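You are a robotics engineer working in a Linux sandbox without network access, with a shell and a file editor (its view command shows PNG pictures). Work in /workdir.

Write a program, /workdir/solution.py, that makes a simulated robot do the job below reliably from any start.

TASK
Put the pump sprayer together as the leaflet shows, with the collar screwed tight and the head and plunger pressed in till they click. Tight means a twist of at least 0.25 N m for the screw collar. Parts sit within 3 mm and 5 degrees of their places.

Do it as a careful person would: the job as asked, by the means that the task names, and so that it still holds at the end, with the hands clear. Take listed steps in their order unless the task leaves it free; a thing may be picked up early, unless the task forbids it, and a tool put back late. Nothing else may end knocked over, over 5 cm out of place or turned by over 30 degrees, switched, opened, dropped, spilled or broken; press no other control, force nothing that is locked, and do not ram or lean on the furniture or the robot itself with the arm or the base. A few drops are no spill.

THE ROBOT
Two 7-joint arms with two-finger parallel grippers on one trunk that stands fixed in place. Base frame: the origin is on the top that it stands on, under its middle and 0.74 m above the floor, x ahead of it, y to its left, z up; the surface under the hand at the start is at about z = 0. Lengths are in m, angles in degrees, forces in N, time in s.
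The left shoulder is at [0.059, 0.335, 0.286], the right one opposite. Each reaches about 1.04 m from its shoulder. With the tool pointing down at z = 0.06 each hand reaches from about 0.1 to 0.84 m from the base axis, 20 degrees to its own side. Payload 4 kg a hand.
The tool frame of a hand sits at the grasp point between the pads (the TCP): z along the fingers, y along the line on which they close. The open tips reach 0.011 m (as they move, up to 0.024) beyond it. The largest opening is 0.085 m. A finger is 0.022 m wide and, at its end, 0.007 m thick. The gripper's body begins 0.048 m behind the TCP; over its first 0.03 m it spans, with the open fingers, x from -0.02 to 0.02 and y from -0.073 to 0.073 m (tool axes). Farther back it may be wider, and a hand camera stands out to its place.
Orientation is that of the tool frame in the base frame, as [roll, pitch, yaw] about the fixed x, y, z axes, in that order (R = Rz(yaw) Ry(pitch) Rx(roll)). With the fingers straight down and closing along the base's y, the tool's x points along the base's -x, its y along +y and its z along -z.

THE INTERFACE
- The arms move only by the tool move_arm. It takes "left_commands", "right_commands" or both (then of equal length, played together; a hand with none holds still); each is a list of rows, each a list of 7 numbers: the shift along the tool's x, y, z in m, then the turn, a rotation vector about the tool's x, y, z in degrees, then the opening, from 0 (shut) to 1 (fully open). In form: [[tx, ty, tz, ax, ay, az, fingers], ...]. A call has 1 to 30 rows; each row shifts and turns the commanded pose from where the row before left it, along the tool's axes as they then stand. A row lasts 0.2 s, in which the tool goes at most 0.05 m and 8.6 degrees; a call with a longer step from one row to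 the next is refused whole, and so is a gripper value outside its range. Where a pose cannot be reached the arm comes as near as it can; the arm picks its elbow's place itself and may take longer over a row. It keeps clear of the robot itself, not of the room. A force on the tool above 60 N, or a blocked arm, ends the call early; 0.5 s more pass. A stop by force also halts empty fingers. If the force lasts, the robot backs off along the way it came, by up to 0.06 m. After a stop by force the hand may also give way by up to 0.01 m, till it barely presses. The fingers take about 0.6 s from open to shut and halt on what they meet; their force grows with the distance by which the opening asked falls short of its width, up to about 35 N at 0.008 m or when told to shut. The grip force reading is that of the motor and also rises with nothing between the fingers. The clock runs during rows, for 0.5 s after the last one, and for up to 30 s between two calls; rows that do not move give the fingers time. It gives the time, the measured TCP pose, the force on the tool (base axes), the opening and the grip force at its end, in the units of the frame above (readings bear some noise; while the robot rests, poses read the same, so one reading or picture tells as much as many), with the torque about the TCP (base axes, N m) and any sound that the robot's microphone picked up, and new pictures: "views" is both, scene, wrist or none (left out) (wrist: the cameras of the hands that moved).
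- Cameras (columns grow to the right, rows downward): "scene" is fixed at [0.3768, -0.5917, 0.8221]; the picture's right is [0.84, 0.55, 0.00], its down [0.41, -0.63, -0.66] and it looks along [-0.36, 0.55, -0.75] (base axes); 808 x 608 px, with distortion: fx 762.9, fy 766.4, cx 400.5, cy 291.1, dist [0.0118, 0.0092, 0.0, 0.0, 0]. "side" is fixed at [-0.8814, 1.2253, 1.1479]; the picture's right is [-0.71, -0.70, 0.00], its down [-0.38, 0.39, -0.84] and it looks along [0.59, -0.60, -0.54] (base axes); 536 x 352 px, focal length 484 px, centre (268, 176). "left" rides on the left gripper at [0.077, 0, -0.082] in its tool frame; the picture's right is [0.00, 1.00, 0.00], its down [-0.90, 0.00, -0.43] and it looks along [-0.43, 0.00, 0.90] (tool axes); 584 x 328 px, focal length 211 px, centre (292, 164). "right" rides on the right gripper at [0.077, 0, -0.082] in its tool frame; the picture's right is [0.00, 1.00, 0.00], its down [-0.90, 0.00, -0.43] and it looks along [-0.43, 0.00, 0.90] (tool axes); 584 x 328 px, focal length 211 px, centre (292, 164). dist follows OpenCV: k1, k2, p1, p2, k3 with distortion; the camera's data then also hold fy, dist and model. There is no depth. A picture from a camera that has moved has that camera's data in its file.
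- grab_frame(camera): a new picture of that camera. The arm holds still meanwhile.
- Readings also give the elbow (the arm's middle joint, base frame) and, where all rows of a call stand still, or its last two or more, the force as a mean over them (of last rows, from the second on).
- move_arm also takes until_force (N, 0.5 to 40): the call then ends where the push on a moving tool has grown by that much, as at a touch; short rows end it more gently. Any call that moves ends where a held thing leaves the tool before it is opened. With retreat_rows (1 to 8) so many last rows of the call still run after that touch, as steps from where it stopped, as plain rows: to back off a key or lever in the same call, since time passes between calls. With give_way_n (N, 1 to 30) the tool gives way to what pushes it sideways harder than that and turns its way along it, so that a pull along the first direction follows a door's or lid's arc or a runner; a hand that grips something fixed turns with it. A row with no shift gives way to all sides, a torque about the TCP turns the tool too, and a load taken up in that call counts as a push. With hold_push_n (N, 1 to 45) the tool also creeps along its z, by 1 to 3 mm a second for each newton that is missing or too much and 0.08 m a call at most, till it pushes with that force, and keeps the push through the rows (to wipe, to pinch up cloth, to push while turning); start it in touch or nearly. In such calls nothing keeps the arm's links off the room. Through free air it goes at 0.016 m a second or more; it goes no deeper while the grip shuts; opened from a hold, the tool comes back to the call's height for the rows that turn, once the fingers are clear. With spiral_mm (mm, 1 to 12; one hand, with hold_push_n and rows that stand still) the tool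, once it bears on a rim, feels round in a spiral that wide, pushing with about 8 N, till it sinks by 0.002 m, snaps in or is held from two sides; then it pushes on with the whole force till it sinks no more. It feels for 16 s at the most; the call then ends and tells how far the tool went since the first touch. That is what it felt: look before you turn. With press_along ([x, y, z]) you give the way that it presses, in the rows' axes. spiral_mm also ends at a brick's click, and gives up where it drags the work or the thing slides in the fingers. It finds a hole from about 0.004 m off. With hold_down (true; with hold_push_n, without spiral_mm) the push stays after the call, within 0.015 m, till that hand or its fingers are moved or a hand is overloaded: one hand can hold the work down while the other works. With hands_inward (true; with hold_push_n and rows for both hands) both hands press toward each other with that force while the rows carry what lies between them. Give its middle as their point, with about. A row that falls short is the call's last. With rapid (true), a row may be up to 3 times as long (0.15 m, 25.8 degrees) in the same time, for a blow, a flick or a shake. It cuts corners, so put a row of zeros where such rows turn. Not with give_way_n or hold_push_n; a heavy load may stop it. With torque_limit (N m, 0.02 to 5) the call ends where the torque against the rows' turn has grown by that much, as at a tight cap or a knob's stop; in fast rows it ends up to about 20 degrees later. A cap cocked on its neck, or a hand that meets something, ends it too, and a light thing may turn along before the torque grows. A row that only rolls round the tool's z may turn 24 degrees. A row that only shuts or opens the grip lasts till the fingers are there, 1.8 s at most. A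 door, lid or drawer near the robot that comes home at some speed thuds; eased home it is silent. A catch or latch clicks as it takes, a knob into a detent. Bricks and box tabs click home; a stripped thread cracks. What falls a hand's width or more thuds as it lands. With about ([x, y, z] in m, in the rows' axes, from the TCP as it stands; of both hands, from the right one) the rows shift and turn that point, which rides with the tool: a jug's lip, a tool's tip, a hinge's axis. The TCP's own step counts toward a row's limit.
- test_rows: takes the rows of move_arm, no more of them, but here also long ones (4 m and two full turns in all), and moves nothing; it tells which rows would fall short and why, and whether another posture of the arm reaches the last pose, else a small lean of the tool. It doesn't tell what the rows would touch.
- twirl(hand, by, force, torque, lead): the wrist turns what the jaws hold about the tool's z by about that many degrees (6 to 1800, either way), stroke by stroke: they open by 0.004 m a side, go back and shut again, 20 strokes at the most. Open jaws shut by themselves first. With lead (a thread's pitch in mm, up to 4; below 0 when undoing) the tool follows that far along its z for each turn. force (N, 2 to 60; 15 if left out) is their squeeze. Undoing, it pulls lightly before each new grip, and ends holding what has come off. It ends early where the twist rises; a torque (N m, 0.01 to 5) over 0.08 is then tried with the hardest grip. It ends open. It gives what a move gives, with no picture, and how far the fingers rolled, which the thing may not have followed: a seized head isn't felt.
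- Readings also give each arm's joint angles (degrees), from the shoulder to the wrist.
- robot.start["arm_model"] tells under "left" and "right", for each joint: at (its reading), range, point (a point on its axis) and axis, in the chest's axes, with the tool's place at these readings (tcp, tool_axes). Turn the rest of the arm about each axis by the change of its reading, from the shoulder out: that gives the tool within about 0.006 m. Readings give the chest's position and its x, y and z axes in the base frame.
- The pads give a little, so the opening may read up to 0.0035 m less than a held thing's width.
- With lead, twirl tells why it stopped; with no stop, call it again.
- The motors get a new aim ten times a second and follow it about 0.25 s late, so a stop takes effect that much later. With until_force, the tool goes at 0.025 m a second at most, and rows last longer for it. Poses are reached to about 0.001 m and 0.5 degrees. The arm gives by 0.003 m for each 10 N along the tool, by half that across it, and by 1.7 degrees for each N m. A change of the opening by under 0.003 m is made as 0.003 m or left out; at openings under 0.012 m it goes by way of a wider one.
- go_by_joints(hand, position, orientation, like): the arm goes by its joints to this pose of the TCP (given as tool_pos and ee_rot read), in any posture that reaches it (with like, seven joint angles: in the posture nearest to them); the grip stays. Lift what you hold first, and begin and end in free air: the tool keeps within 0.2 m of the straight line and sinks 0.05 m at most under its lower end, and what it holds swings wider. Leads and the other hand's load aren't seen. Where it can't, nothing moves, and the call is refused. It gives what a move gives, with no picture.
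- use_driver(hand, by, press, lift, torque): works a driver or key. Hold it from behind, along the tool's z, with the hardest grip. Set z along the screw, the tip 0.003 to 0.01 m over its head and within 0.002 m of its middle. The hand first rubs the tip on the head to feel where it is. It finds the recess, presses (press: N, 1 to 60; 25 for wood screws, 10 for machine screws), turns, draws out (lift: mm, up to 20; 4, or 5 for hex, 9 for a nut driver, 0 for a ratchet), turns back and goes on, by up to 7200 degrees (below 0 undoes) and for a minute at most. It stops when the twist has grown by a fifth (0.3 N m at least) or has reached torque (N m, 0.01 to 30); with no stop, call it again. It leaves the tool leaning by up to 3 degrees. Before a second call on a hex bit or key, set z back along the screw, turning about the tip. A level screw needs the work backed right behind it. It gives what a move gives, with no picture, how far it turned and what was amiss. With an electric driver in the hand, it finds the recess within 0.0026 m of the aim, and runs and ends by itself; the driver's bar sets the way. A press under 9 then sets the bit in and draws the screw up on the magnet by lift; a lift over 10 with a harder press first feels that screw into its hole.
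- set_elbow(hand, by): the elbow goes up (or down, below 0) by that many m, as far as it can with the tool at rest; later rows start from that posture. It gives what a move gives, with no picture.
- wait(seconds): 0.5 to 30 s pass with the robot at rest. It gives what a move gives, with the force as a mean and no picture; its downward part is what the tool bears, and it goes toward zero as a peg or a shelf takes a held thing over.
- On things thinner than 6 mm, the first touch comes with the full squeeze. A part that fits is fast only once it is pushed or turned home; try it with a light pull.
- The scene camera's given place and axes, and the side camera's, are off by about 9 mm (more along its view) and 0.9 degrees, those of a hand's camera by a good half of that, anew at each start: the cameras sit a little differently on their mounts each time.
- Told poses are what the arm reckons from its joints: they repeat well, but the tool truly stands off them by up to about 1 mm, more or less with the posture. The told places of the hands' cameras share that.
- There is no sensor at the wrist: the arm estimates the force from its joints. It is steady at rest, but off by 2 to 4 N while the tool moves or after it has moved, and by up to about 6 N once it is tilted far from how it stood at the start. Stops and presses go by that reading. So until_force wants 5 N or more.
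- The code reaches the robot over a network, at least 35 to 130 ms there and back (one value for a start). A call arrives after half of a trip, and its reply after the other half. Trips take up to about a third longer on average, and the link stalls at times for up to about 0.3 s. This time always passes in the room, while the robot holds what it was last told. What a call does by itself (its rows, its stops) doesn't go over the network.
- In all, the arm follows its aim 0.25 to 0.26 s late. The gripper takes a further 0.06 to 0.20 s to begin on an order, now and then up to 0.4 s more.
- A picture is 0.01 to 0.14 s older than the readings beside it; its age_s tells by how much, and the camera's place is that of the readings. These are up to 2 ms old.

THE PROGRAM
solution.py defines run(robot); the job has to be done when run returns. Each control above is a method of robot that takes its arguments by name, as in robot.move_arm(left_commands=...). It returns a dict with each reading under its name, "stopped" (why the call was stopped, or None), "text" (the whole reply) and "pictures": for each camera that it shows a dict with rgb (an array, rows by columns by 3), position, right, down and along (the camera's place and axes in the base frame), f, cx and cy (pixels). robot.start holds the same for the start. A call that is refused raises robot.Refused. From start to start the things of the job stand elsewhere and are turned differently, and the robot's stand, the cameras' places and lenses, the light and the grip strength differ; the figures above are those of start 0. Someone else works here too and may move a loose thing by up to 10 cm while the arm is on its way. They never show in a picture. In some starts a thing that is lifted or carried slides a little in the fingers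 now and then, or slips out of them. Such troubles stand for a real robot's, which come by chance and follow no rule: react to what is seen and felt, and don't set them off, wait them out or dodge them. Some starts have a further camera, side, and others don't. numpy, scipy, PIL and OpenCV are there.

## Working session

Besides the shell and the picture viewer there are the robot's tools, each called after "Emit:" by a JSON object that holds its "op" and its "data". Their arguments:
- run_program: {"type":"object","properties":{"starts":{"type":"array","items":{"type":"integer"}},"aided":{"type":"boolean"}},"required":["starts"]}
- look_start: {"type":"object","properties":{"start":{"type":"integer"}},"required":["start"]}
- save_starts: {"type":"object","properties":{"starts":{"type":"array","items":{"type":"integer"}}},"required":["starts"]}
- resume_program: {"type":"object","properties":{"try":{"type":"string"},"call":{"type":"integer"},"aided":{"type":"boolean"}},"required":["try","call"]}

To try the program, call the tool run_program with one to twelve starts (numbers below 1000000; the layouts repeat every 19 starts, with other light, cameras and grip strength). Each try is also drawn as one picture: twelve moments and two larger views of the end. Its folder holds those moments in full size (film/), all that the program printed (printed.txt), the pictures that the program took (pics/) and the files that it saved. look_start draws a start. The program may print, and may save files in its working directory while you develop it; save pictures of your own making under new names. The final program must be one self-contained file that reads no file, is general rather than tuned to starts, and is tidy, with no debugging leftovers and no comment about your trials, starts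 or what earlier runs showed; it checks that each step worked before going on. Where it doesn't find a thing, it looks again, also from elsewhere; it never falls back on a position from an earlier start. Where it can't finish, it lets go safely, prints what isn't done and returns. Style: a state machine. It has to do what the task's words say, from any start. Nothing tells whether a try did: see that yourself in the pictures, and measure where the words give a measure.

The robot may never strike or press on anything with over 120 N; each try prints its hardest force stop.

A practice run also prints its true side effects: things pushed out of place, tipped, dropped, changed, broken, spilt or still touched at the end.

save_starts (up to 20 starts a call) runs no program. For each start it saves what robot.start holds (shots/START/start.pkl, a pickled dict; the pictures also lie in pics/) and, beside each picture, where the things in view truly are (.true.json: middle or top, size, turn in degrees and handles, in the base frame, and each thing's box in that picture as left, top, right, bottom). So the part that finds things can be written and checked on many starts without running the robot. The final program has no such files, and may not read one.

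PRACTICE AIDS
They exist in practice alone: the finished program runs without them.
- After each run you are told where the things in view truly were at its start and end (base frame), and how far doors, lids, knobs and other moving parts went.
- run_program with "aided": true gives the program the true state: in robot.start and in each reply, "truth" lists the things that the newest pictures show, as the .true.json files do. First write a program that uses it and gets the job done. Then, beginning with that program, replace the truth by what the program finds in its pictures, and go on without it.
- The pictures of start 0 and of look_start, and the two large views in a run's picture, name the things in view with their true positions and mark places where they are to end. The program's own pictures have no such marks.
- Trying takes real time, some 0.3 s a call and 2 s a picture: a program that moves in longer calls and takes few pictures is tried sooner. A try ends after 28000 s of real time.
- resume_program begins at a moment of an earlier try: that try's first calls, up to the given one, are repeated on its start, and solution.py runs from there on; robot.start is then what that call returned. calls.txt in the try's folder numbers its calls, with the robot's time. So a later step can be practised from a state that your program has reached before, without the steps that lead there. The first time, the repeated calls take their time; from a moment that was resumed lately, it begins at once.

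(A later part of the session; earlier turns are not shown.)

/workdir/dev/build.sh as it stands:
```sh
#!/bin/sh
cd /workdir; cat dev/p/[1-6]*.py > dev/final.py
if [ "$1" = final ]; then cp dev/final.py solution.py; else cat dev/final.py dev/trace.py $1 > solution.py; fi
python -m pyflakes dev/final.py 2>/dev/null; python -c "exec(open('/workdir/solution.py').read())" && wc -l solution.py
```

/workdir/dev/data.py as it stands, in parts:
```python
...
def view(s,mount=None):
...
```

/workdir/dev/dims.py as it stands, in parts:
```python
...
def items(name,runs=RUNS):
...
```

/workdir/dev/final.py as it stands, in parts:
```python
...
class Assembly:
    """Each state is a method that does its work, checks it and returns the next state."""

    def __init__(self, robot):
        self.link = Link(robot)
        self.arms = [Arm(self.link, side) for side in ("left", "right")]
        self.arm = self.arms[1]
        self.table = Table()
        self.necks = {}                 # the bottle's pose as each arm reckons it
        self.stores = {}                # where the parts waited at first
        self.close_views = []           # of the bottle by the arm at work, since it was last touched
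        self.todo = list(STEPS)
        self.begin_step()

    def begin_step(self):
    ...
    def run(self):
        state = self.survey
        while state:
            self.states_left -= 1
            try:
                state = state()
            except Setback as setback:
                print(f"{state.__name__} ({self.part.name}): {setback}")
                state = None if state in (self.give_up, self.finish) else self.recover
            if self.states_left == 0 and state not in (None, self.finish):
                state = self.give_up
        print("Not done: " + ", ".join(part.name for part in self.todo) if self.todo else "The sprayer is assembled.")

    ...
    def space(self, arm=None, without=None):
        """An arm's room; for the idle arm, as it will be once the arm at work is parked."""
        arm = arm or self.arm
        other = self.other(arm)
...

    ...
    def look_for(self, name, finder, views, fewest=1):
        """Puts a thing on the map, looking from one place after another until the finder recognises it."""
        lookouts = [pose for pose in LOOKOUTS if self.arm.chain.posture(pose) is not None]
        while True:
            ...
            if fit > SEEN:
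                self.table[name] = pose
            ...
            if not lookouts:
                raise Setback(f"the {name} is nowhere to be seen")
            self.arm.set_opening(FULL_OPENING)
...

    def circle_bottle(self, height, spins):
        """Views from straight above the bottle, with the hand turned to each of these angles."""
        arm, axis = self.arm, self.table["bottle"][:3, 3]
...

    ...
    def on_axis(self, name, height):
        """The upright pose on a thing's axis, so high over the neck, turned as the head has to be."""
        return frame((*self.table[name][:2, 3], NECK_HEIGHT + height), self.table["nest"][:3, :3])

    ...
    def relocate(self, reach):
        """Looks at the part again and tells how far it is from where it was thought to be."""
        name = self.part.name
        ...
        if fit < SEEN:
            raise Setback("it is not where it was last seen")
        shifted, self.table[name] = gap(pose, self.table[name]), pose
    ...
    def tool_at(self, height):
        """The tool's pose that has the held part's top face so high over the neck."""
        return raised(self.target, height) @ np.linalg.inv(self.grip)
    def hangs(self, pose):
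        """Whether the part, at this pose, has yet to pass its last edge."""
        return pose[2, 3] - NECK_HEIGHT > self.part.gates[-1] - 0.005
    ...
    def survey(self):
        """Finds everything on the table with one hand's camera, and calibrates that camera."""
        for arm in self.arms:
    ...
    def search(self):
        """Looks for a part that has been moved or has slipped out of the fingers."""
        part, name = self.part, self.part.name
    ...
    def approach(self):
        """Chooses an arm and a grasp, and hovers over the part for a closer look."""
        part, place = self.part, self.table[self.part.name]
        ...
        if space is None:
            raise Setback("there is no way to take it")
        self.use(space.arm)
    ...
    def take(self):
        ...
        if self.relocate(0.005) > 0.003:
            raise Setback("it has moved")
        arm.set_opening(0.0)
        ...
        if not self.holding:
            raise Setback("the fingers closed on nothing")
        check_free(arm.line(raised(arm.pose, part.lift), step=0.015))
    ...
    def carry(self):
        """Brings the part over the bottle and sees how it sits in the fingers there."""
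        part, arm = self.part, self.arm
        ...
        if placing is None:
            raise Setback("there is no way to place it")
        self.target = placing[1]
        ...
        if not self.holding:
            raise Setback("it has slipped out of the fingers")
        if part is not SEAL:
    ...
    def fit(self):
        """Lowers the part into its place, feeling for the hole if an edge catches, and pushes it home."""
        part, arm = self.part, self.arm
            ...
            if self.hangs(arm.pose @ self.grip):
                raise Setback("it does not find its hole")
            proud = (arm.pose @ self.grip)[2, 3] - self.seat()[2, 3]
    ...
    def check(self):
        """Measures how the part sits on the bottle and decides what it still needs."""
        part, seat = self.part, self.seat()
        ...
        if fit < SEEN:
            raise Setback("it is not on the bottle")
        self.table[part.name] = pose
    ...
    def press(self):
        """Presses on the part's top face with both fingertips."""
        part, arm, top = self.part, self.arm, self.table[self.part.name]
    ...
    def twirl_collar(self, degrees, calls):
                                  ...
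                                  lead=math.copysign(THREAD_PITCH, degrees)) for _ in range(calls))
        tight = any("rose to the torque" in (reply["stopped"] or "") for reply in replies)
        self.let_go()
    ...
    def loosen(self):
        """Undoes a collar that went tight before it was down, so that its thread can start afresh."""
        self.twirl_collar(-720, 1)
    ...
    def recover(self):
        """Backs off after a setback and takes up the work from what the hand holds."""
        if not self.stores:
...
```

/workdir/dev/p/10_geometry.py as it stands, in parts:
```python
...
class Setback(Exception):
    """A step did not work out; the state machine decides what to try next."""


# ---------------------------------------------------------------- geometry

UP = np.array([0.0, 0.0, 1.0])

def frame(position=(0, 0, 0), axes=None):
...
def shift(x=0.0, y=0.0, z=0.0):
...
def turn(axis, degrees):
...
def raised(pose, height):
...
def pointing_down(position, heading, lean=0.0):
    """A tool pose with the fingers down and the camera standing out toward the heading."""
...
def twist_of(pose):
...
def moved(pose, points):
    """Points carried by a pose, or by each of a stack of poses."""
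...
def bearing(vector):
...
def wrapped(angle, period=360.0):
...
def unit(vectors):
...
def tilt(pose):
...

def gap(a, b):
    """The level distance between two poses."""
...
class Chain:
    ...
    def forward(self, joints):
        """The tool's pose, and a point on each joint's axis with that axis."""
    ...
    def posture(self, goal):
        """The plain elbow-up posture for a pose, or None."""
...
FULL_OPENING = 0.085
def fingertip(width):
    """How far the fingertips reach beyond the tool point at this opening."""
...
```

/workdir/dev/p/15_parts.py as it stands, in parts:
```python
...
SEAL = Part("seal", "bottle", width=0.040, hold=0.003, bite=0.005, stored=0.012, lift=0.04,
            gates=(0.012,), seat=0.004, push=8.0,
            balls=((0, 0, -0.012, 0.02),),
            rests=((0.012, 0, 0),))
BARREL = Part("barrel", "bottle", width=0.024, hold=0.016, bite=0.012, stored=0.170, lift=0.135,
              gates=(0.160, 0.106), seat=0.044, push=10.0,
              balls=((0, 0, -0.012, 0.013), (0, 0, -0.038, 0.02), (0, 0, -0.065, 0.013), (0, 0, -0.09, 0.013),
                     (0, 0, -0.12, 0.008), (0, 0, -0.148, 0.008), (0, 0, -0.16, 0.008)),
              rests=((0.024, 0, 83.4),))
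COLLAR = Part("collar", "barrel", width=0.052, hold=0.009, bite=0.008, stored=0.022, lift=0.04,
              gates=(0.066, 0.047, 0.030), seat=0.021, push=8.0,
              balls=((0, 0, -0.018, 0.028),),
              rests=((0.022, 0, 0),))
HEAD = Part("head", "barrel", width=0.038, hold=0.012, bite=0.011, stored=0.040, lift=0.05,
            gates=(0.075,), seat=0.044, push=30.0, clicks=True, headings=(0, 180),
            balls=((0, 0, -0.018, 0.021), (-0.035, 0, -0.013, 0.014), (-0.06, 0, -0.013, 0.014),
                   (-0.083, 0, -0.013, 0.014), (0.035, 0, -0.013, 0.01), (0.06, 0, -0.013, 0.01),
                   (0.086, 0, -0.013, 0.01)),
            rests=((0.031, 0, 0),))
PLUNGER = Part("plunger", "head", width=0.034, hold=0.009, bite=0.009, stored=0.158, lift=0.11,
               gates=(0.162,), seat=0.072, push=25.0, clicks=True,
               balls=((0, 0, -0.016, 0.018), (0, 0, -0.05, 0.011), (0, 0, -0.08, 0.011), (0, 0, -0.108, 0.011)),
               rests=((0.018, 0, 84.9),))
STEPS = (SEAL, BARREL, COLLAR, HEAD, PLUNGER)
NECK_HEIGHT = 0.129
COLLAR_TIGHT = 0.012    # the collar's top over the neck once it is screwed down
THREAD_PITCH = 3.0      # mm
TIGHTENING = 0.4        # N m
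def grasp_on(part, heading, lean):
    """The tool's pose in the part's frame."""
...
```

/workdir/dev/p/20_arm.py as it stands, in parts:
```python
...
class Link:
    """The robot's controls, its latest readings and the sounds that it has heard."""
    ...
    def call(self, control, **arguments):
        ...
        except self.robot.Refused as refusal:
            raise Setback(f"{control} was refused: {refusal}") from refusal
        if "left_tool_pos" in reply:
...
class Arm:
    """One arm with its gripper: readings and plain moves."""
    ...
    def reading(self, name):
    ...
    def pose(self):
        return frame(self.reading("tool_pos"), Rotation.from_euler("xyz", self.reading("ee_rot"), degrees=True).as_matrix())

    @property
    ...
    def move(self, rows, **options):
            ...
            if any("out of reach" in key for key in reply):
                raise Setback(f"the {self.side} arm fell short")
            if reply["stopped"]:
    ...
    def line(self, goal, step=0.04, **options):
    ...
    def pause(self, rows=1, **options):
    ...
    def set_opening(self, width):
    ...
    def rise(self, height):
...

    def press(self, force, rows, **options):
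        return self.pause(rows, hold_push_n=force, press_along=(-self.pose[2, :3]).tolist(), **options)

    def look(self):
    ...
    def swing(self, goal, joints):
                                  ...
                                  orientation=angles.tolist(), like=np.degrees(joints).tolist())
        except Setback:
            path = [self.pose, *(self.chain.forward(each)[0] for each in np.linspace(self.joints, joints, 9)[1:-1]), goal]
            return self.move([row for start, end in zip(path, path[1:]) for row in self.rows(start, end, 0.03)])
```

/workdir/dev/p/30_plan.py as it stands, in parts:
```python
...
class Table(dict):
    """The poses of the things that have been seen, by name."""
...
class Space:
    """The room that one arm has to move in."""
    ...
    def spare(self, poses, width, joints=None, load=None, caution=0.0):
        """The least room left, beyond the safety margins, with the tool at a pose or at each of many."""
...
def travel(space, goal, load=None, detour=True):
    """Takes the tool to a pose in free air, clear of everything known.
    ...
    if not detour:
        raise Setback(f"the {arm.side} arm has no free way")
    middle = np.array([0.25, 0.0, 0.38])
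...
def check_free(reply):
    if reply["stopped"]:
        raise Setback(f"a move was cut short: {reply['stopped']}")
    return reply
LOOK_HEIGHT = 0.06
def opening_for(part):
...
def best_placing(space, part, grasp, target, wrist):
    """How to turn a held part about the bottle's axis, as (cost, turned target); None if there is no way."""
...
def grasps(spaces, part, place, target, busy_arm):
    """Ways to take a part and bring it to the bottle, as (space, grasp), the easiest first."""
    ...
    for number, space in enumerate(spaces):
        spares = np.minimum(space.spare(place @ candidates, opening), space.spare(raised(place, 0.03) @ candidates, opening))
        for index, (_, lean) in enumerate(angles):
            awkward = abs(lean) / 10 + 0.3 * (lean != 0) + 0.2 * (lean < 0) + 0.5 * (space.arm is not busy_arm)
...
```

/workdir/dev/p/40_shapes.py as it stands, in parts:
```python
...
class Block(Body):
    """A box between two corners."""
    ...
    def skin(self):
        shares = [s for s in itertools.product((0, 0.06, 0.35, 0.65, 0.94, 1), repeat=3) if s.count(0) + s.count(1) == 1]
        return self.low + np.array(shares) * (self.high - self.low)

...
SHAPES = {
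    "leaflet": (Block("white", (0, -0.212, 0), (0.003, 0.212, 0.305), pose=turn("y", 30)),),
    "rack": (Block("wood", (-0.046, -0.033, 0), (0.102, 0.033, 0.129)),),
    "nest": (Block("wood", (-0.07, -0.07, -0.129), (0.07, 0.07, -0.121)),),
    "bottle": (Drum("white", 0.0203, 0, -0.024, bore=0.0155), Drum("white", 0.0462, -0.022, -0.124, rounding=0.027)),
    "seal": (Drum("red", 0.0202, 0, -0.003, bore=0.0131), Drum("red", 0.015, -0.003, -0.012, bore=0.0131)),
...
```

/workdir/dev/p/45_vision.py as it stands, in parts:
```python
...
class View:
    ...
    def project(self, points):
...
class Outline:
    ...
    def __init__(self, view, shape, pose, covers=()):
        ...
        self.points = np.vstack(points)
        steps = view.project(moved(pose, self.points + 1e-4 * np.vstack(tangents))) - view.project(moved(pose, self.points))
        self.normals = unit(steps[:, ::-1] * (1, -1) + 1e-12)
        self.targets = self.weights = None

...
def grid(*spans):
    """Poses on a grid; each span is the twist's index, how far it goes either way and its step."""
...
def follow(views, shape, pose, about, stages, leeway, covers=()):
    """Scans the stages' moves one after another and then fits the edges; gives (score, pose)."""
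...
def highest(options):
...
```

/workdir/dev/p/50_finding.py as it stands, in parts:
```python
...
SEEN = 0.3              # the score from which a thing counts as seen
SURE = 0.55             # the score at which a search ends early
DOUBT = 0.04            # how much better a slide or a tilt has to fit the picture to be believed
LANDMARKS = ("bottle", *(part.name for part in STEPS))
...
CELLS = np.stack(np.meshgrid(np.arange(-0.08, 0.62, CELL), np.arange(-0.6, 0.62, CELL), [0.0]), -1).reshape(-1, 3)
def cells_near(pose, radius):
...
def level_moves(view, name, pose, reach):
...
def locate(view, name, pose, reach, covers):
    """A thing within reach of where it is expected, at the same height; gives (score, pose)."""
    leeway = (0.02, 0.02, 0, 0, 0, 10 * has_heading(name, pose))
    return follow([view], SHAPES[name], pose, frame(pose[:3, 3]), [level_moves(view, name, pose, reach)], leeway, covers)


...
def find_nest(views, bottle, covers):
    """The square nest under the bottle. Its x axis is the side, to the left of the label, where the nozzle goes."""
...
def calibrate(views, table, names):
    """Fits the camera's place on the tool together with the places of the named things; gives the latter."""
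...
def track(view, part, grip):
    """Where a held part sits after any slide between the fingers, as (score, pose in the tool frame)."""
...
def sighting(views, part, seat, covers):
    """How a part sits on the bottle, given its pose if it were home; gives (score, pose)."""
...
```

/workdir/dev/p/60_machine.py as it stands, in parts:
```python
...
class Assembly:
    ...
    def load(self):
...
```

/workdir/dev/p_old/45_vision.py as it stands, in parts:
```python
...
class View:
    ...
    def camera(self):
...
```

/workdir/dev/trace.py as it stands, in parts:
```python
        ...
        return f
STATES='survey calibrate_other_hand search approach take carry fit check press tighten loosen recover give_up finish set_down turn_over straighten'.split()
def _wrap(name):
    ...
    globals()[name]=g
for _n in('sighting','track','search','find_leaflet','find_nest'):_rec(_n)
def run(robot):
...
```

View /workdir/start0/pics/000_scene.png

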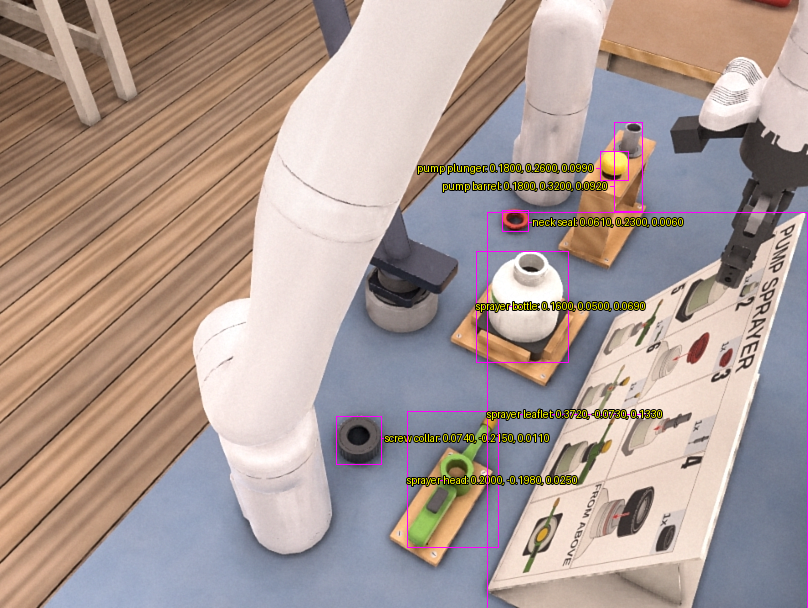

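```bash
cd /workdir; export OMP_NUM_THREADS=1; python - <<'E'
import pickle,glob,collections,numpy as np
W=collections.defaultdict(list)
for f in sorted(glob.glob('runs/018*/log.pkl')):
    st,log=pickle.load(open(f,'rb'))
    for t,n,kw,r in log:
        if t.endswith((':carry',':fit')) and 'left_tool_pos' in r:
            h='left' if 'left_commands' in kw or kw.get('hand')=='left' else 'right'
            c=kw.get(h+'_commands')
            if c is None or c[-1][-1]==0: W[t.split(':')[0]].append((r[h+'_gripper_width'],r[h+'_grip_force']))
for k,v in W.items():
    v=np.array(v);print(k,np.percentile(v[:,0],[0,5,50,100]),np.percentile(v[:,1],[0,5,50,100]))
E
awk 'length>120{print FILENAME": "FNR": "length}' dev/p/*.py
```

```text
seal [0.0179 0.0179 0.018  0.0189] [27.2  28.02 36.4  43.9 ]
barrel [0.0215 0.0216 0.0224 0.0224] [27.3   27.585 36.6   44.5  ]
collar [0.0513 0.0513 0.0524 0.0529] [27.   27.95 36.3  44.3 ]
head [0.0377 0.0377 0.038  0.0381] [26.7   27.645 36.4   44.1  ]
plunger [0.       0.032325 0.0339   0.0341  ] [ 0.6  27.55 36.25 44.1 ]
dev/p/20_arm.py: 41: 124
dev/p/20_arm.py: 99: 122
dev/p/30_plan.py: 177: 125
dev/p/40_shapes.py: 96: 121
dev/p/45_vision.py: 101: 124
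dev/p/50_finding.py: 30: 121
dev/p/60_machine.py: 71: 125
dev/p/60_machine.py: 124: 127
dev/p/60_machine.py: 181: 122
dev/p/60_machine.py: 308: 125
```

```bash
cd /workdir; rm -rf dev/p_old; cp -r dev/p dev/p_old; python - <<'E'
import re
def sub(path, old, new, count=1):
    s=open(path).read()
    assert old in s, (path, old)
    open(path,'w').write(s.replace(old,new,count))

g='dev/p/10_geometry.py'
sub(g,'''    """A step did not work out; the state machine decides what to try next."""
''','''    """A step did not work out; the state machine decides what to try next."""


class Blocked(Setback):
    """An arm could not go the way that was planned."""
''')
sub(g,'''def gap(a, b):''','''def angle_between(a, b):
    return float(np.linalg.norm(twist_of(np.linalg.inv(a) @ b)[3:]))


def gap(a, b):''')

a='dev/p/20_arm.py'
sub(a,'raise Setback(f"{control} was refused','raise Blocked(f"{control} was refused')
sub(a,'raise Setback(f"the {self.side} arm fell short")','raise Blocked(f"the {self.side} arm fell short")')
sub(a,'''        return frame(self.reading("tool_pos"), Rotation.from_euler("xyz", self.reading("ee_rot"), degrees=True).as_matrix())
''','''        return frame(self.reading("tool_pos")) @ turn("xyz", self.reading("ee_rot"))
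''')
sub(a,'''    def press(self, force, rows, **options):
        return self.pause(rows, hold_push_n=force, press_along=(-self.pose[2, :3]).tolist(), **options)
''','''    def feel(self, goal, force):
        """Goes slowly toward a pose; tells whether something stopped the tool on the way."""
        return bool(self.line(goal, step=0.005, until_force=force)["stopped"])

    def press(self, force, rows, way=-UP, **options):
        return self.pause(rows, hold_push_n=force, press_along=(way @ self.pose[:3, :3]).tolist(), **options)
''')
sub(a,'''        except Setback:
            path = [self.pose, *(self.chain.forward(each)[0] for each in np.linspace(self.joints, joints, 9)[1:-1]), goal]
''','''        except Blocked:
            between = [self.chain.forward(each)[0] for each in np.linspace(self.joints, joints, 9)[1:-1]]
            path = [self.pose, *between, goal]
''')

p='dev/p/30_plan.py'
sub(p,'raise Setback(f"the {arm.side} arm has no free way")','raise Blocked(f"the {arm.side} arm has no free way")')
sub(p,'raise Setback(f"a move was cut short','raise Blocked(f"a move was cut short')
sub(p,'''        spares = np.minimum(space.spare(place @ candidates, opening), space.spare(raised(place, 0.03) @ candidates, opening))
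''','''        spares = np.min([space.spare(raised(place, height) @ candidates, opening) for height in (0, 0.03)], axis=0)
''')
sub('dev/p/40_shapes.py','''        shares = [s for s in itertools.product((0, 0.06, 0.35, 0.65, 0.94, 1), repeat=3) if s.count(0) + s.count(1) == 1]
''','''        ticks = (0, 0.06, 0.35, 0.65, 0.94, 1)
        shares = [share for share in itertools.product(ticks, repeat=3) if share.count(0) + share.count(1) == 1]
''')
sub('dev/p/45_vision.py','''        steps = view.project(moved(pose, self.points + 1e-4 * np.vstack(tangents))) - view.project(moved(pose, self.points))
        self.normals = unit(steps[:, ::-1] * (1, -1) + 1e-12)
''','''        here, ahead = (view.project(moved(pose, self.points + step * np.vstack(tangents))) for step in (0, 1e-4))
        self.normals = unit((ahead - here)[:, ::-1] * (1, -1) + 1e-12)
''')
sub('dev/p/50_finding.py','''    return follow([view], SHAPES[name], pose, frame(pose[:3, 3]), [level_moves(view, name, pose, reach)], leeway, covers)
''','''    moves = level_moves(view, name, pose, reach)
    return follow([view], SHAPES[name], pose, frame(pose[:3, 3]), [moves], leeway, covers)
''')
E
cat > dev/p/60_machine.py <<'E'


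# ---------------------------------------------------------------- the state machine

LOOKOUTS = tuple(pointing_down((x, y, 0.36), heading) for x, y, heading in (
    (0.22, 0.0, 0), (0.2, 0.0, 150), (0.25, 0.17, 60), (0.25, -0.17, -60), (0.36, 0.0, -100), (0.36, 0.0, 100)))
RACK_TOP = [(Block("wood", (-1, -1, 0), (1, 1, 0.129)), frame())]
MOST_STATES = 200
REMEDIES = 2            # how often something is tried again before the part is taken afresh
SEATED = 0.0025         # how far a part may stand above its seat
LEVEL = 4.0             # how far it may be tilted there


class Assembly:
    """Each state is a method that does its work, checks it and returns the next state.

    survey -> calibrate_other_hand -> for each part: approach -> take -> lift -> carry -> fit -> check -> finish.
    From check a part may be pressed, tightened or loosened and is then checked again.
    A setback leads to recover, and from there to another try at the bottle or to a search for the part.
    """

    def __init__(self, robot):
        self.link = Link(robot)
        self.arms = [Arm(self.link, side) for side in ("left", "right")]
        self.arm = self.arms[1]
        self.table = Table()
        self.necks = {}                 # the bottle's pose as each arm reckons it
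        self.stores = {}                # where the parts waited at first
        self.close_views = []           # of the bottle by the arm at work, since it was last touched
        self.done = 0                   # how many parts are in place
        self.fast = set()               # the parts that have clicked home or are screwed tight
        self.grasp = None               # the tool in the part's frame, as planned
        self.blocked = []               # the arms and tool poses with which a part could not be taken
        self.taken = self.grip = None   # the held part in the tool's frame: as it was taken, and as last seen
        self.target = None              # the part's pose with its top face at the height of the neck
        self.remedies = 0               # tried since the part was last taken or let go

    def run(self):
        state, count = self.survey, 0
        while state:
            count += 1
            ending = state in (self.give_up, self.finish)
            try:
                state = self.give_up if count > MOST_STATES and not ending else state()
            except Setback as setback:
                print(f"{state.__name__} ({self.part.name}): {setback}")
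                if isinstance(setback, Blocked) and state in (self.approach, self.take) and self.grasp is not None:
                    self.blocked.append((self.arm, self.table[self.part.name] @ self.grasp))
                state = None if ending else self.recover
        left = ", ".join(part.name for part in STEPS[self.done:])
        print(f"Not done: {left}." if left else "The sprayer is assembled.")

    # ------------------------------------------------------------ what the states share

    @property
    def part(self):
        return STEPS[min(self.done, len(STEPS) - 1)]

    @property
    def holding(self):
        return self.grip is not None and self.arm.width > 0.3 * self.part.width and self.arm.reading("grip_force") > 5

    def space(self, arm=None, without=None):
        """An arm's room; for the idle arm, as it will be once the arm at work is parked."""
        arm = arm or self.arm
        other = self.other(arm)
        joints = other.chain.posture(other.rest) if other is self.arm else other.joints
        return Space(arm, other, joints, self.table, without)

    def other(self, arm):
        return self.arms[1 - self.arms.index(arm)]

    def use(self, arm):
        if arm is not self.arm:
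            travel(self.space(), self.arm.rest)
            self.arm, self.close_views = arm, []
            if arm in self.necks:
                self.table["bottle"] = self.necks[arm]

    def look_for(self, name, finder, views, fewest=1):
        """Puts a thing on the map, looking from one place after another until the finder recognises it."""
        lookouts = [pose for pose in LOOKOUTS if self.arm.chain.posture(pose) is not None]
        while True:
            fit, pose = finder(views) if len(views) >= fewest else (0.0, None)
            if fit > SEEN:
                self.table[name] = pose
                return
            if not lookouts:
                raise Setback(f"the {name} is nowhere to be seen")
            self.arm.set_opening(FULL_OPENING)
            travel(self.space(), lookouts.pop(0))
            views.insert(0, self.arm.look())

    def circle_bottle(self, height, spins):
        """Views from straight above the bottle, with the hand turned to each of these angles."""
        arm, axis = self.arm, self.table["bottle"][:3, 3]
        arm.set_opening(FULL_OPENING)
        views = []
        for spin in sorted(spins, reverse=bool(arm.joints[6] < 0)):
            travel(self.space(), pointing_down((*axis[:2], height), bearing(axis - arm.chain.shoulder) + spin))
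            views.append(arm.look())
        return views

    def sweep(self):
        return [view for height in (0.32, 0.2) for view in self.circle_bottle(height, (-120, 0, 120))]

    def close_up(self):
        if not self.close_views:
            top = max(pose[2, 3] for pose in self.table.values() if gap(pose, self.table["bottle"]) < 0.03)
            self.close_views = self.circle_bottle(top + 0.045, (-90, 90))
        return self.close_views

    def on_axis(self, name, height):
        """The upright pose on a thing's axis, so high over the neck, turned as the head has to be."""
        return frame((*self.table[name][:2, 3], NECK_HEIGHT + height), self.table["nest"][:3, :3])

    def seat(self):
        return self.on_axis("bottle", COLLAR_TIGHT if self.part is COLLAR and COLLAR in self.fast else self.part.seat)

    def measure_host(self):
        """Measures the axis that the part goes on, as the arm at work reckons it; tells whether it was seen."""
        name = self.part.host
        pose, shifts = self.table[name], grid((0, 0.004, 5e-4), (1, 0.004, 5e-4))
        fit, pose = follow(self.close_up(), SHAPES[name], pose, frame(pose[:3, 3]), [shifts],
                           (0.003, 0.003, 0.001, 0, 0, 0), self.table.covers(name))
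        if fit > SEEN:
            self.table[name] = pose
        return fit > SEEN

    def relocate(self, reach):
        """Looks at the part again and tells how far it is from where it was thought to be."""
        name = self.part.name
        fit, pose = locate(self.arm.look(), name, self.table[name], reach, self.table.covers(name))
        if fit < SEEN:
            raise Setback("it is not where it was last seen")
        shifted, self.table[name] = gap(pose, self.table[name]), pose
        return shifted

    def check_hold(self):
        if not self.holding:
            raise Setback("it has slipped out of the fingers")

    def load(self):
        balls = np.array(self.part.balls)
        return np.c_[moved(self.grip, balls[:, :3]), balls[:, 3]]

    def tool_at(self, height):
        """The tool's pose that has the held part's top face so high over the neck."""
        return raised(self.target, height) @ np.linalg.inv(self.grip)

    def hangs(self, pose):
        """Whether the part, at this pose, has yet to pass its last edge."""
        return pose[2, 3] - NECK_HEIGHT > self.part.gates[-1] - 0.005

    def listen(self):
        if self.part.clicks and any(word in sound for sound in self.link.sounds for word in ("snap", "click")):
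            self.fast.add(self.part)
        return self.part in self.fast

    def push_home(self, force):
        for _ in range(5):
            before = self.arm.pose[2, 3]
            self.arm.press(force, 8)
            if self.listen() or before - self.arm.pose[2, 3] < 0.001:
                break

    def let_go(self):
        self.grip = None
        self.arm.set_opening(opening_for(self.part))
        check_free(self.arm.rise(LOOK_HEIGHT))

    # ------------------------------------------------------------ the states

    def survey(self):
        """Finds everything on the table with one hand's camera, and calibrates that camera."""
        for arm in self.arms:
            check_free(arm.rise(max(0.0, 0.38 - arm.pose[2, 3])))
        self.use(self.other(self.arm))
        table, views = self.table, []
        table.clear()
        self.look_for("bottle", lambda views: search(views[:1], "bottle", [shift(z=NECK_HEIGHT)], []), views)
        views += self.sweep()
        table.update(calibrate(views, table, ["bottle"]))
        self.look_for("leaflet", find_leaflet, views)
        self.look_for("nest", lambda views: find_nest(views, table["bottle"], table.covers("nest")), views)
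        for part in (SEAL, COLLAR, HEAD, PLUNGER, BARREL):
            covers = table.covers(part.name) + (RACK_TOP if part in (PLUNGER, BARREL) else [])
            cells = cells_near(table["plunger"], 0.1) if part is BARREL else CELLS
            stances = [shift(z=part.stored)]
            self.look_for(part.name, lambda views: search(views, part.name, stances, covers, cells), views)
        plunger, barrel = table["plunger"][:3, 3], table["barrel"][:3, 3]
        table["rack"] = frame(plunger * (1, 1, 0)) @ turn("z", bearing(barrel - plunger))
        table["board"] = raised(table["head"], -HEAD.stored)
        table.update(calibrate(views, table, LANDMARKS))
        self.necks = {self.arm: table["bottle"]}
        return self.calibrate_other_hand

    def calibrate_other_hand(self):
        self.use(self.other(self.arm))
        self.table.update(calibrate(self.sweep(), self.table, LANDMARKS))
        self.necks[self.arm] = self.table["bottle"]
        self.stores = {part: self.table[part.name] for part in STEPS}
        return self.approach

    def search(self):
        """Looks for a part that has been moved or has slipped out of the fingers."""
        part, name = self.part, self.part.name
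        stances = [shift(z=height) @ turn("x", about_x) @ turn("y", about_y) for height, about_x, about_y in part.rests]
        covers = self.table.covers(name)

        def finder(views):
            stored = np.mean(sorted(locate(view, name, self.stores[part], 0.005, covers)[0] for view in views)[-2:])
            found = [(stored + DOUBT, self.stores[part]), sighting(views[:2], part, self.seat(), covers)]
            return highest(found if highest(found)[0] > SURE else [*found, search(views, name, stances, covers)])

        self.look_for(name, finder, [], fewest=2)
        self.close_views = []
        return self.check if gap(self.table[name], self.table["bottle"]) < 0.02 else self.approach

    def approach(self):
        """Chooses an arm and a grasp, and hovers over the part for a closer look."""
        part, place = self.part, self.table[self.part.name]
        options = grasps([self.space(arm, part) for arm in self.arms], part, place, self.on_axis("bottle", 0), self.arm)
        space, self.grasp = next(((space, grasp) for space, grasp in options if not any(
            arm is space.arm and angle_between(pose, place @ grasp) < 25 for arm, pose in self.blocked)), (None, None))
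        if space is None:
            self.blocked = []
            raise Setback("there is no way to take it")
        self.use(space.arm)
        if part.host != "bottle" and not self.measure_host():
            print(f"approach ({part.name}): the {part.host} is not as it was left")
            self.done, self.close_views = self.done - 1, []
            return self.check
        self.arm.set_opening(opening_for(part))
        travel(self.space(), raised(place @ self.grasp, LOOK_HEIGHT))
        return self.take if self.relocate(0.012) < 0.005 else self.approach

    def take(self):
        """Lowers the open fingers round the part, makes sure that it is still there and grips it."""
        part, arm = self.part, self.arm
        goal = self.table[part.name] @ self.grasp
        check_free(arm.line(raised(goal, 0.032), step=0.02))
        if arm.feel(goal, 10):
            raise Blocked("the fingers have met something")
        if self.relocate(0.005) > 0.003:
            raise Setback("it has moved")
        arm.set_opening(0.0)
        self.taken = self.grip = np.linalg.inv(arm.pose) @ self.table[part.name]
        self.grip[1, 3] = 0.0
        self.remedies = 0
        if not self.holding:
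            raise Setback("the fingers closed on nothing")
        return self.lift

    def lift(self):
        """Draws the part straight up, feeling for the way out if its lower end catches under a rim."""
        arm, clear = self.arm, self.arm.pose[2, 3] + self.part.lift
        for _ in range(REMEDIES):
            caught = arm.feel(raised(arm.pose, clear - arm.pose[2, 3]), 12)
            self.check_hold()
            if not caught:
                return self.carry
            arm.press(8, 3, way=UP, spiral_mm=3)
        print(f"lift ({self.part.name}): it is caught")
        return self.put_back

    def carry(self):
        """Brings the part over the bottle and sees how it sits in the fingers there."""
        part, arm = self.part, self.arm
        space = self.space(without=part)
        placing = best_placing(space, part, np.linalg.inv(self.grip), self.on_axis(part.host, 0), arm.joints[6])
        if placing is None:
            raise Setback("there is no way to place it")
        self.target = placing[1]
        travel(space, self.tool_at(part.gates[0] + 0.025), self.load())
        self.check_hold()
        if part is not SEAL:
            fit, grip = track(arm.look(), part, self.taken)
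            self.grip = grip if fit > SEEN else self.taken
        return self.fit

    def fit(self):
        """Lowers the part into its place, feeling for the hole if an edge catches, and pushes it home."""
        part, arm = self.part, self.arm
        self.close_views = []
        self.link.sounds.clear()
        check_free(arm.line(self.tool_at(part.gates[0] + 0.012), step=0.007))
        for height in (*(gate + 0.004 for gate in part.gates), part.seat - 0.004):
            if part is COLLAR and height < part.gates[1]:
                self.target[:2, 3] = self.table["bottle"][:2, 3]    # once over the barrel, it has to meet the thread
            if arm.feel(self.tool_at(height), 7):
                break
        self.check_hold()
        if part is not SEAL:
            for _ in part.gates:
                if self.hangs(arm.pose @ self.grip):
                    arm.press(part.push, 3, spiral_mm=4 * (1 + self.remedies))
            if self.hangs(arm.pose @ self.grip):
                raise Setback("it does not find its hole")
            proud = (arm.pose @ self.grip)[2, 3] - self.seat()[2, 3]
            if not self.listen() if part.clicks else proud > SEATED:
                self.push_home(part.push)
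        self.table[part.name] = arm.pose @ self.grip
        self.remedies = 0
        self.let_go()
        return self.check

    def check(self):
        """Measures how the part sits on the bottle and decides what it still needs."""
        part, seat = self.part, self.seat()
        fit, pose = sighting(self.close_up(), part, seat, self.table.covers(part.name))
        if fit < SEEN:
            raise Setback("it is not on the bottle")
        self.table[part.name] = pose
        proud = pose[2, 3] - seat[2, 3]
        seated = proud < SEATED and tilt(pose) < LEVEL
        if part in self.fast:
            if part is COLLAR and not seated:
                return self.loosen
        elif not seated or part.clicks:
            hanging = part is not SEAL and self.hangs(pose)
            return self.approach if hanging or self.remedies >= REMEDIES else self.press
        elif part is COLLAR:
            past_thread = proud < -0.006
            return self.approach if past_thread or self.remedies >= REMEDIES else self.tighten
        self.done, self.remedies, self.blocked = self.done + 1, 0, []
        return self.approach if self.done < len(STEPS) else self.finish

    def press(self):
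        """Presses on the part's top face with both fingertips."""
        part, arm, top = self.part, self.arm, self.table[self.part.name]
        ahead = bearing(top[:3, 3] - arm.chain.shoulder)
        across = bearing(top[:3, 0]) if part is HEAD else bearing(top[:3, 2]) + 90
        width = part.width - 0.013
        touch = pointing_down(top[:3, 3], ahead + wrapped(across - ahead, 180)) @ shift(z=-fingertip(width))
        self.remedies += 1
        self.close_views = []
        arm.set_opening(width)
        travel(self.space(), raised(touch, 0.03))
        self.link.sounds.clear()
        arm.feel(raised(touch, -0.005), 6)
        self.push_home(part.push * (4 / 3 if part.clicks else 1))
        check_free(arm.rise(0.04))
        return self.check

    def twirl_collar(self, degrees, calls):
        """Turns the collar stroke by stroke; tells whether the twist rose to the torque that was set."""
        arm, top = self.arm, self.table["collar"][:3, 3]
        goal = frame(top) @ grasp_on(COLLAR, bearing(top - arm.chain.shoulder), 0)
        self.remedies += 1
        self.close_views = []
        arm.set_opening(opening_for(COLLAR))
        travel(self.space(), raised(goal, LOOK_HEIGHT))
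        check_free(arm.line(raised(goal, 0.025), step=0.02))
        if arm.feel(goal, 10):
            raise Blocked("the fingers have met something")
        torque = TIGHTENING if degrees > 0 else 2 * TIGHTENING
        replies = (self.link.call("twirl", hand=arm.side, by=degrees, force=25, torque=torque,
                                  lead=math.copysign(THREAD_PITCH, degrees)) for _ in range(calls))
        tight = any("rose to the torque" in (reply["stopped"] or "") for reply in replies)
        self.let_go()
        return tight

    def tighten(self):
        if self.twirl_collar(1500, 3):
            self.fast.add(COLLAR)
        return self.check

    def loosen(self):
        """Undoes a collar that went tight before it was down, so that its thread can start afresh."""
        self.twirl_collar(-720, 1)
        self.fast.remove(COLLAR)
        return self.check

    def recover(self):
        """Backs off after a setback and takes up the work from what the hand holds."""
        if not self.stores:
            return self.survey
        if not self.holding:
            self.let_go()
            return self.search
        held = self.arm.pose @ self.grip
        if gap(held, self.table["bottle"]) < 0.03:
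            self.arm.feel(raised(self.arm.pose, NECK_HEIGHT + self.part.gates[0] + 0.025 - held[2, 3]), 20)
        self.remedies += 1
        return self.carry if self.remedies <= REMEDIES else self.put_back

    def put_back(self):
        """Returns the held part to where it was taken from."""
        arm, goal = self.arm, self.table[self.part.name] @ np.linalg.inv(self.grip)
        if gap(arm.pose, goal) > 0.015:
            travel(self.space(without=self.part), raised(goal, self.part.lift), self.load())
        if arm.feel(goal, 7) and arm.pose[2, 3] - goal[2, 3] > 0.01:
            arm.press(8, 3, spiral_mm=6)
            arm.feel(raised(arm.pose, goal[2, 3] - arm.pose[2, 3]), 7)
        self.let_go()
        return self.search

    def give_up(self):
        if self.holding:
            self.put_back()
        else:
            self.let_go()
        return self.finish

    def finish(self):
        travel(self.space(), self.arm.rest)


def run(robot):
    Assembly(robot).run()
E
sed -i "s/give_up finish set_down/give_up finish lift put_back set_down/" dev/trace.py
sed -i "s/for _n in('sighting','track','search','find_leaflet','find_nest'):_rec(_n)/for _n in('sighting','track','search','find_leaflet','find_nest'):_rec(_n)\n_mh=Assembly.measure_host\ndef _mh2(self):\n    global follow\n    f=follow;_rec('follow')\n    try: return _mh(self)\n    finally: follow=f\nAssembly.measure_host=_mh2/" dev/trace.py
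dev/build.sh; awk 'length>120{print FILENAME": "FNR": "length}' dev/p/*.py
```

```text
1502 solution.py
```

```bash
cd /workdir; python - <<'E'
def sub(path, old, new, count=1):
    s=open(path).read()
    assert old in s, (path, old)
    open(path,'w').write(s.replace(old,new,count))
m='dev/p/60_machine.py'
sub(m,'''    def listen(self):
        if self.part.clicks and any(word in sound for sound in self.link.sounds for word in ("snap", "click")):
            self.fast.add(self.part)
        return self.part in self.fast
''','''    def is_fast(self):
        """Whether the part is screwed tight or has been heard to click home."""
        if self.part.clicks and any(word in sound for sound in self.link.sounds for word in ("snap", "click")):
            self.fast.add(self.part)
        self.link.sounds.clear()
        return self.part in self.fast
''')
s=open(m).read()
s=s.replace('self.listen()','self.is_fast()').replace('''        self.close_views = []
        self.link.sounds.clear()
''','''        self.close_views = []
''').replace('''0.03))
        self.link.sounds.clear()
''','''0.03))
''').replace('''        if part in self.fast:
            if part is COLLAR and not seated''','''        if self.is_fast():
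            if part is COLLAR and not seated''')
open(m,'w').write(s)
E
grep -n "sounds" dev/p/*.py; dev/build.sh
```

```text
dev/p/20_arm.py:5:    """The robot's controls, its latest readings and the sounds that it has heard."""
dev/p/20_arm.py:10:        self.sounds = []
dev/p/20_arm.py:20:            self.sounds.append(str(reply["heard"]))
dev/p/60_machine.py:157:        if self.part.clicks and any(word in sound for sound in self.link.sounds for word in ("snap", "click")):
dev/p/60_machine.py:159:        self.link.sounds.clear()
1502 solution.py
```

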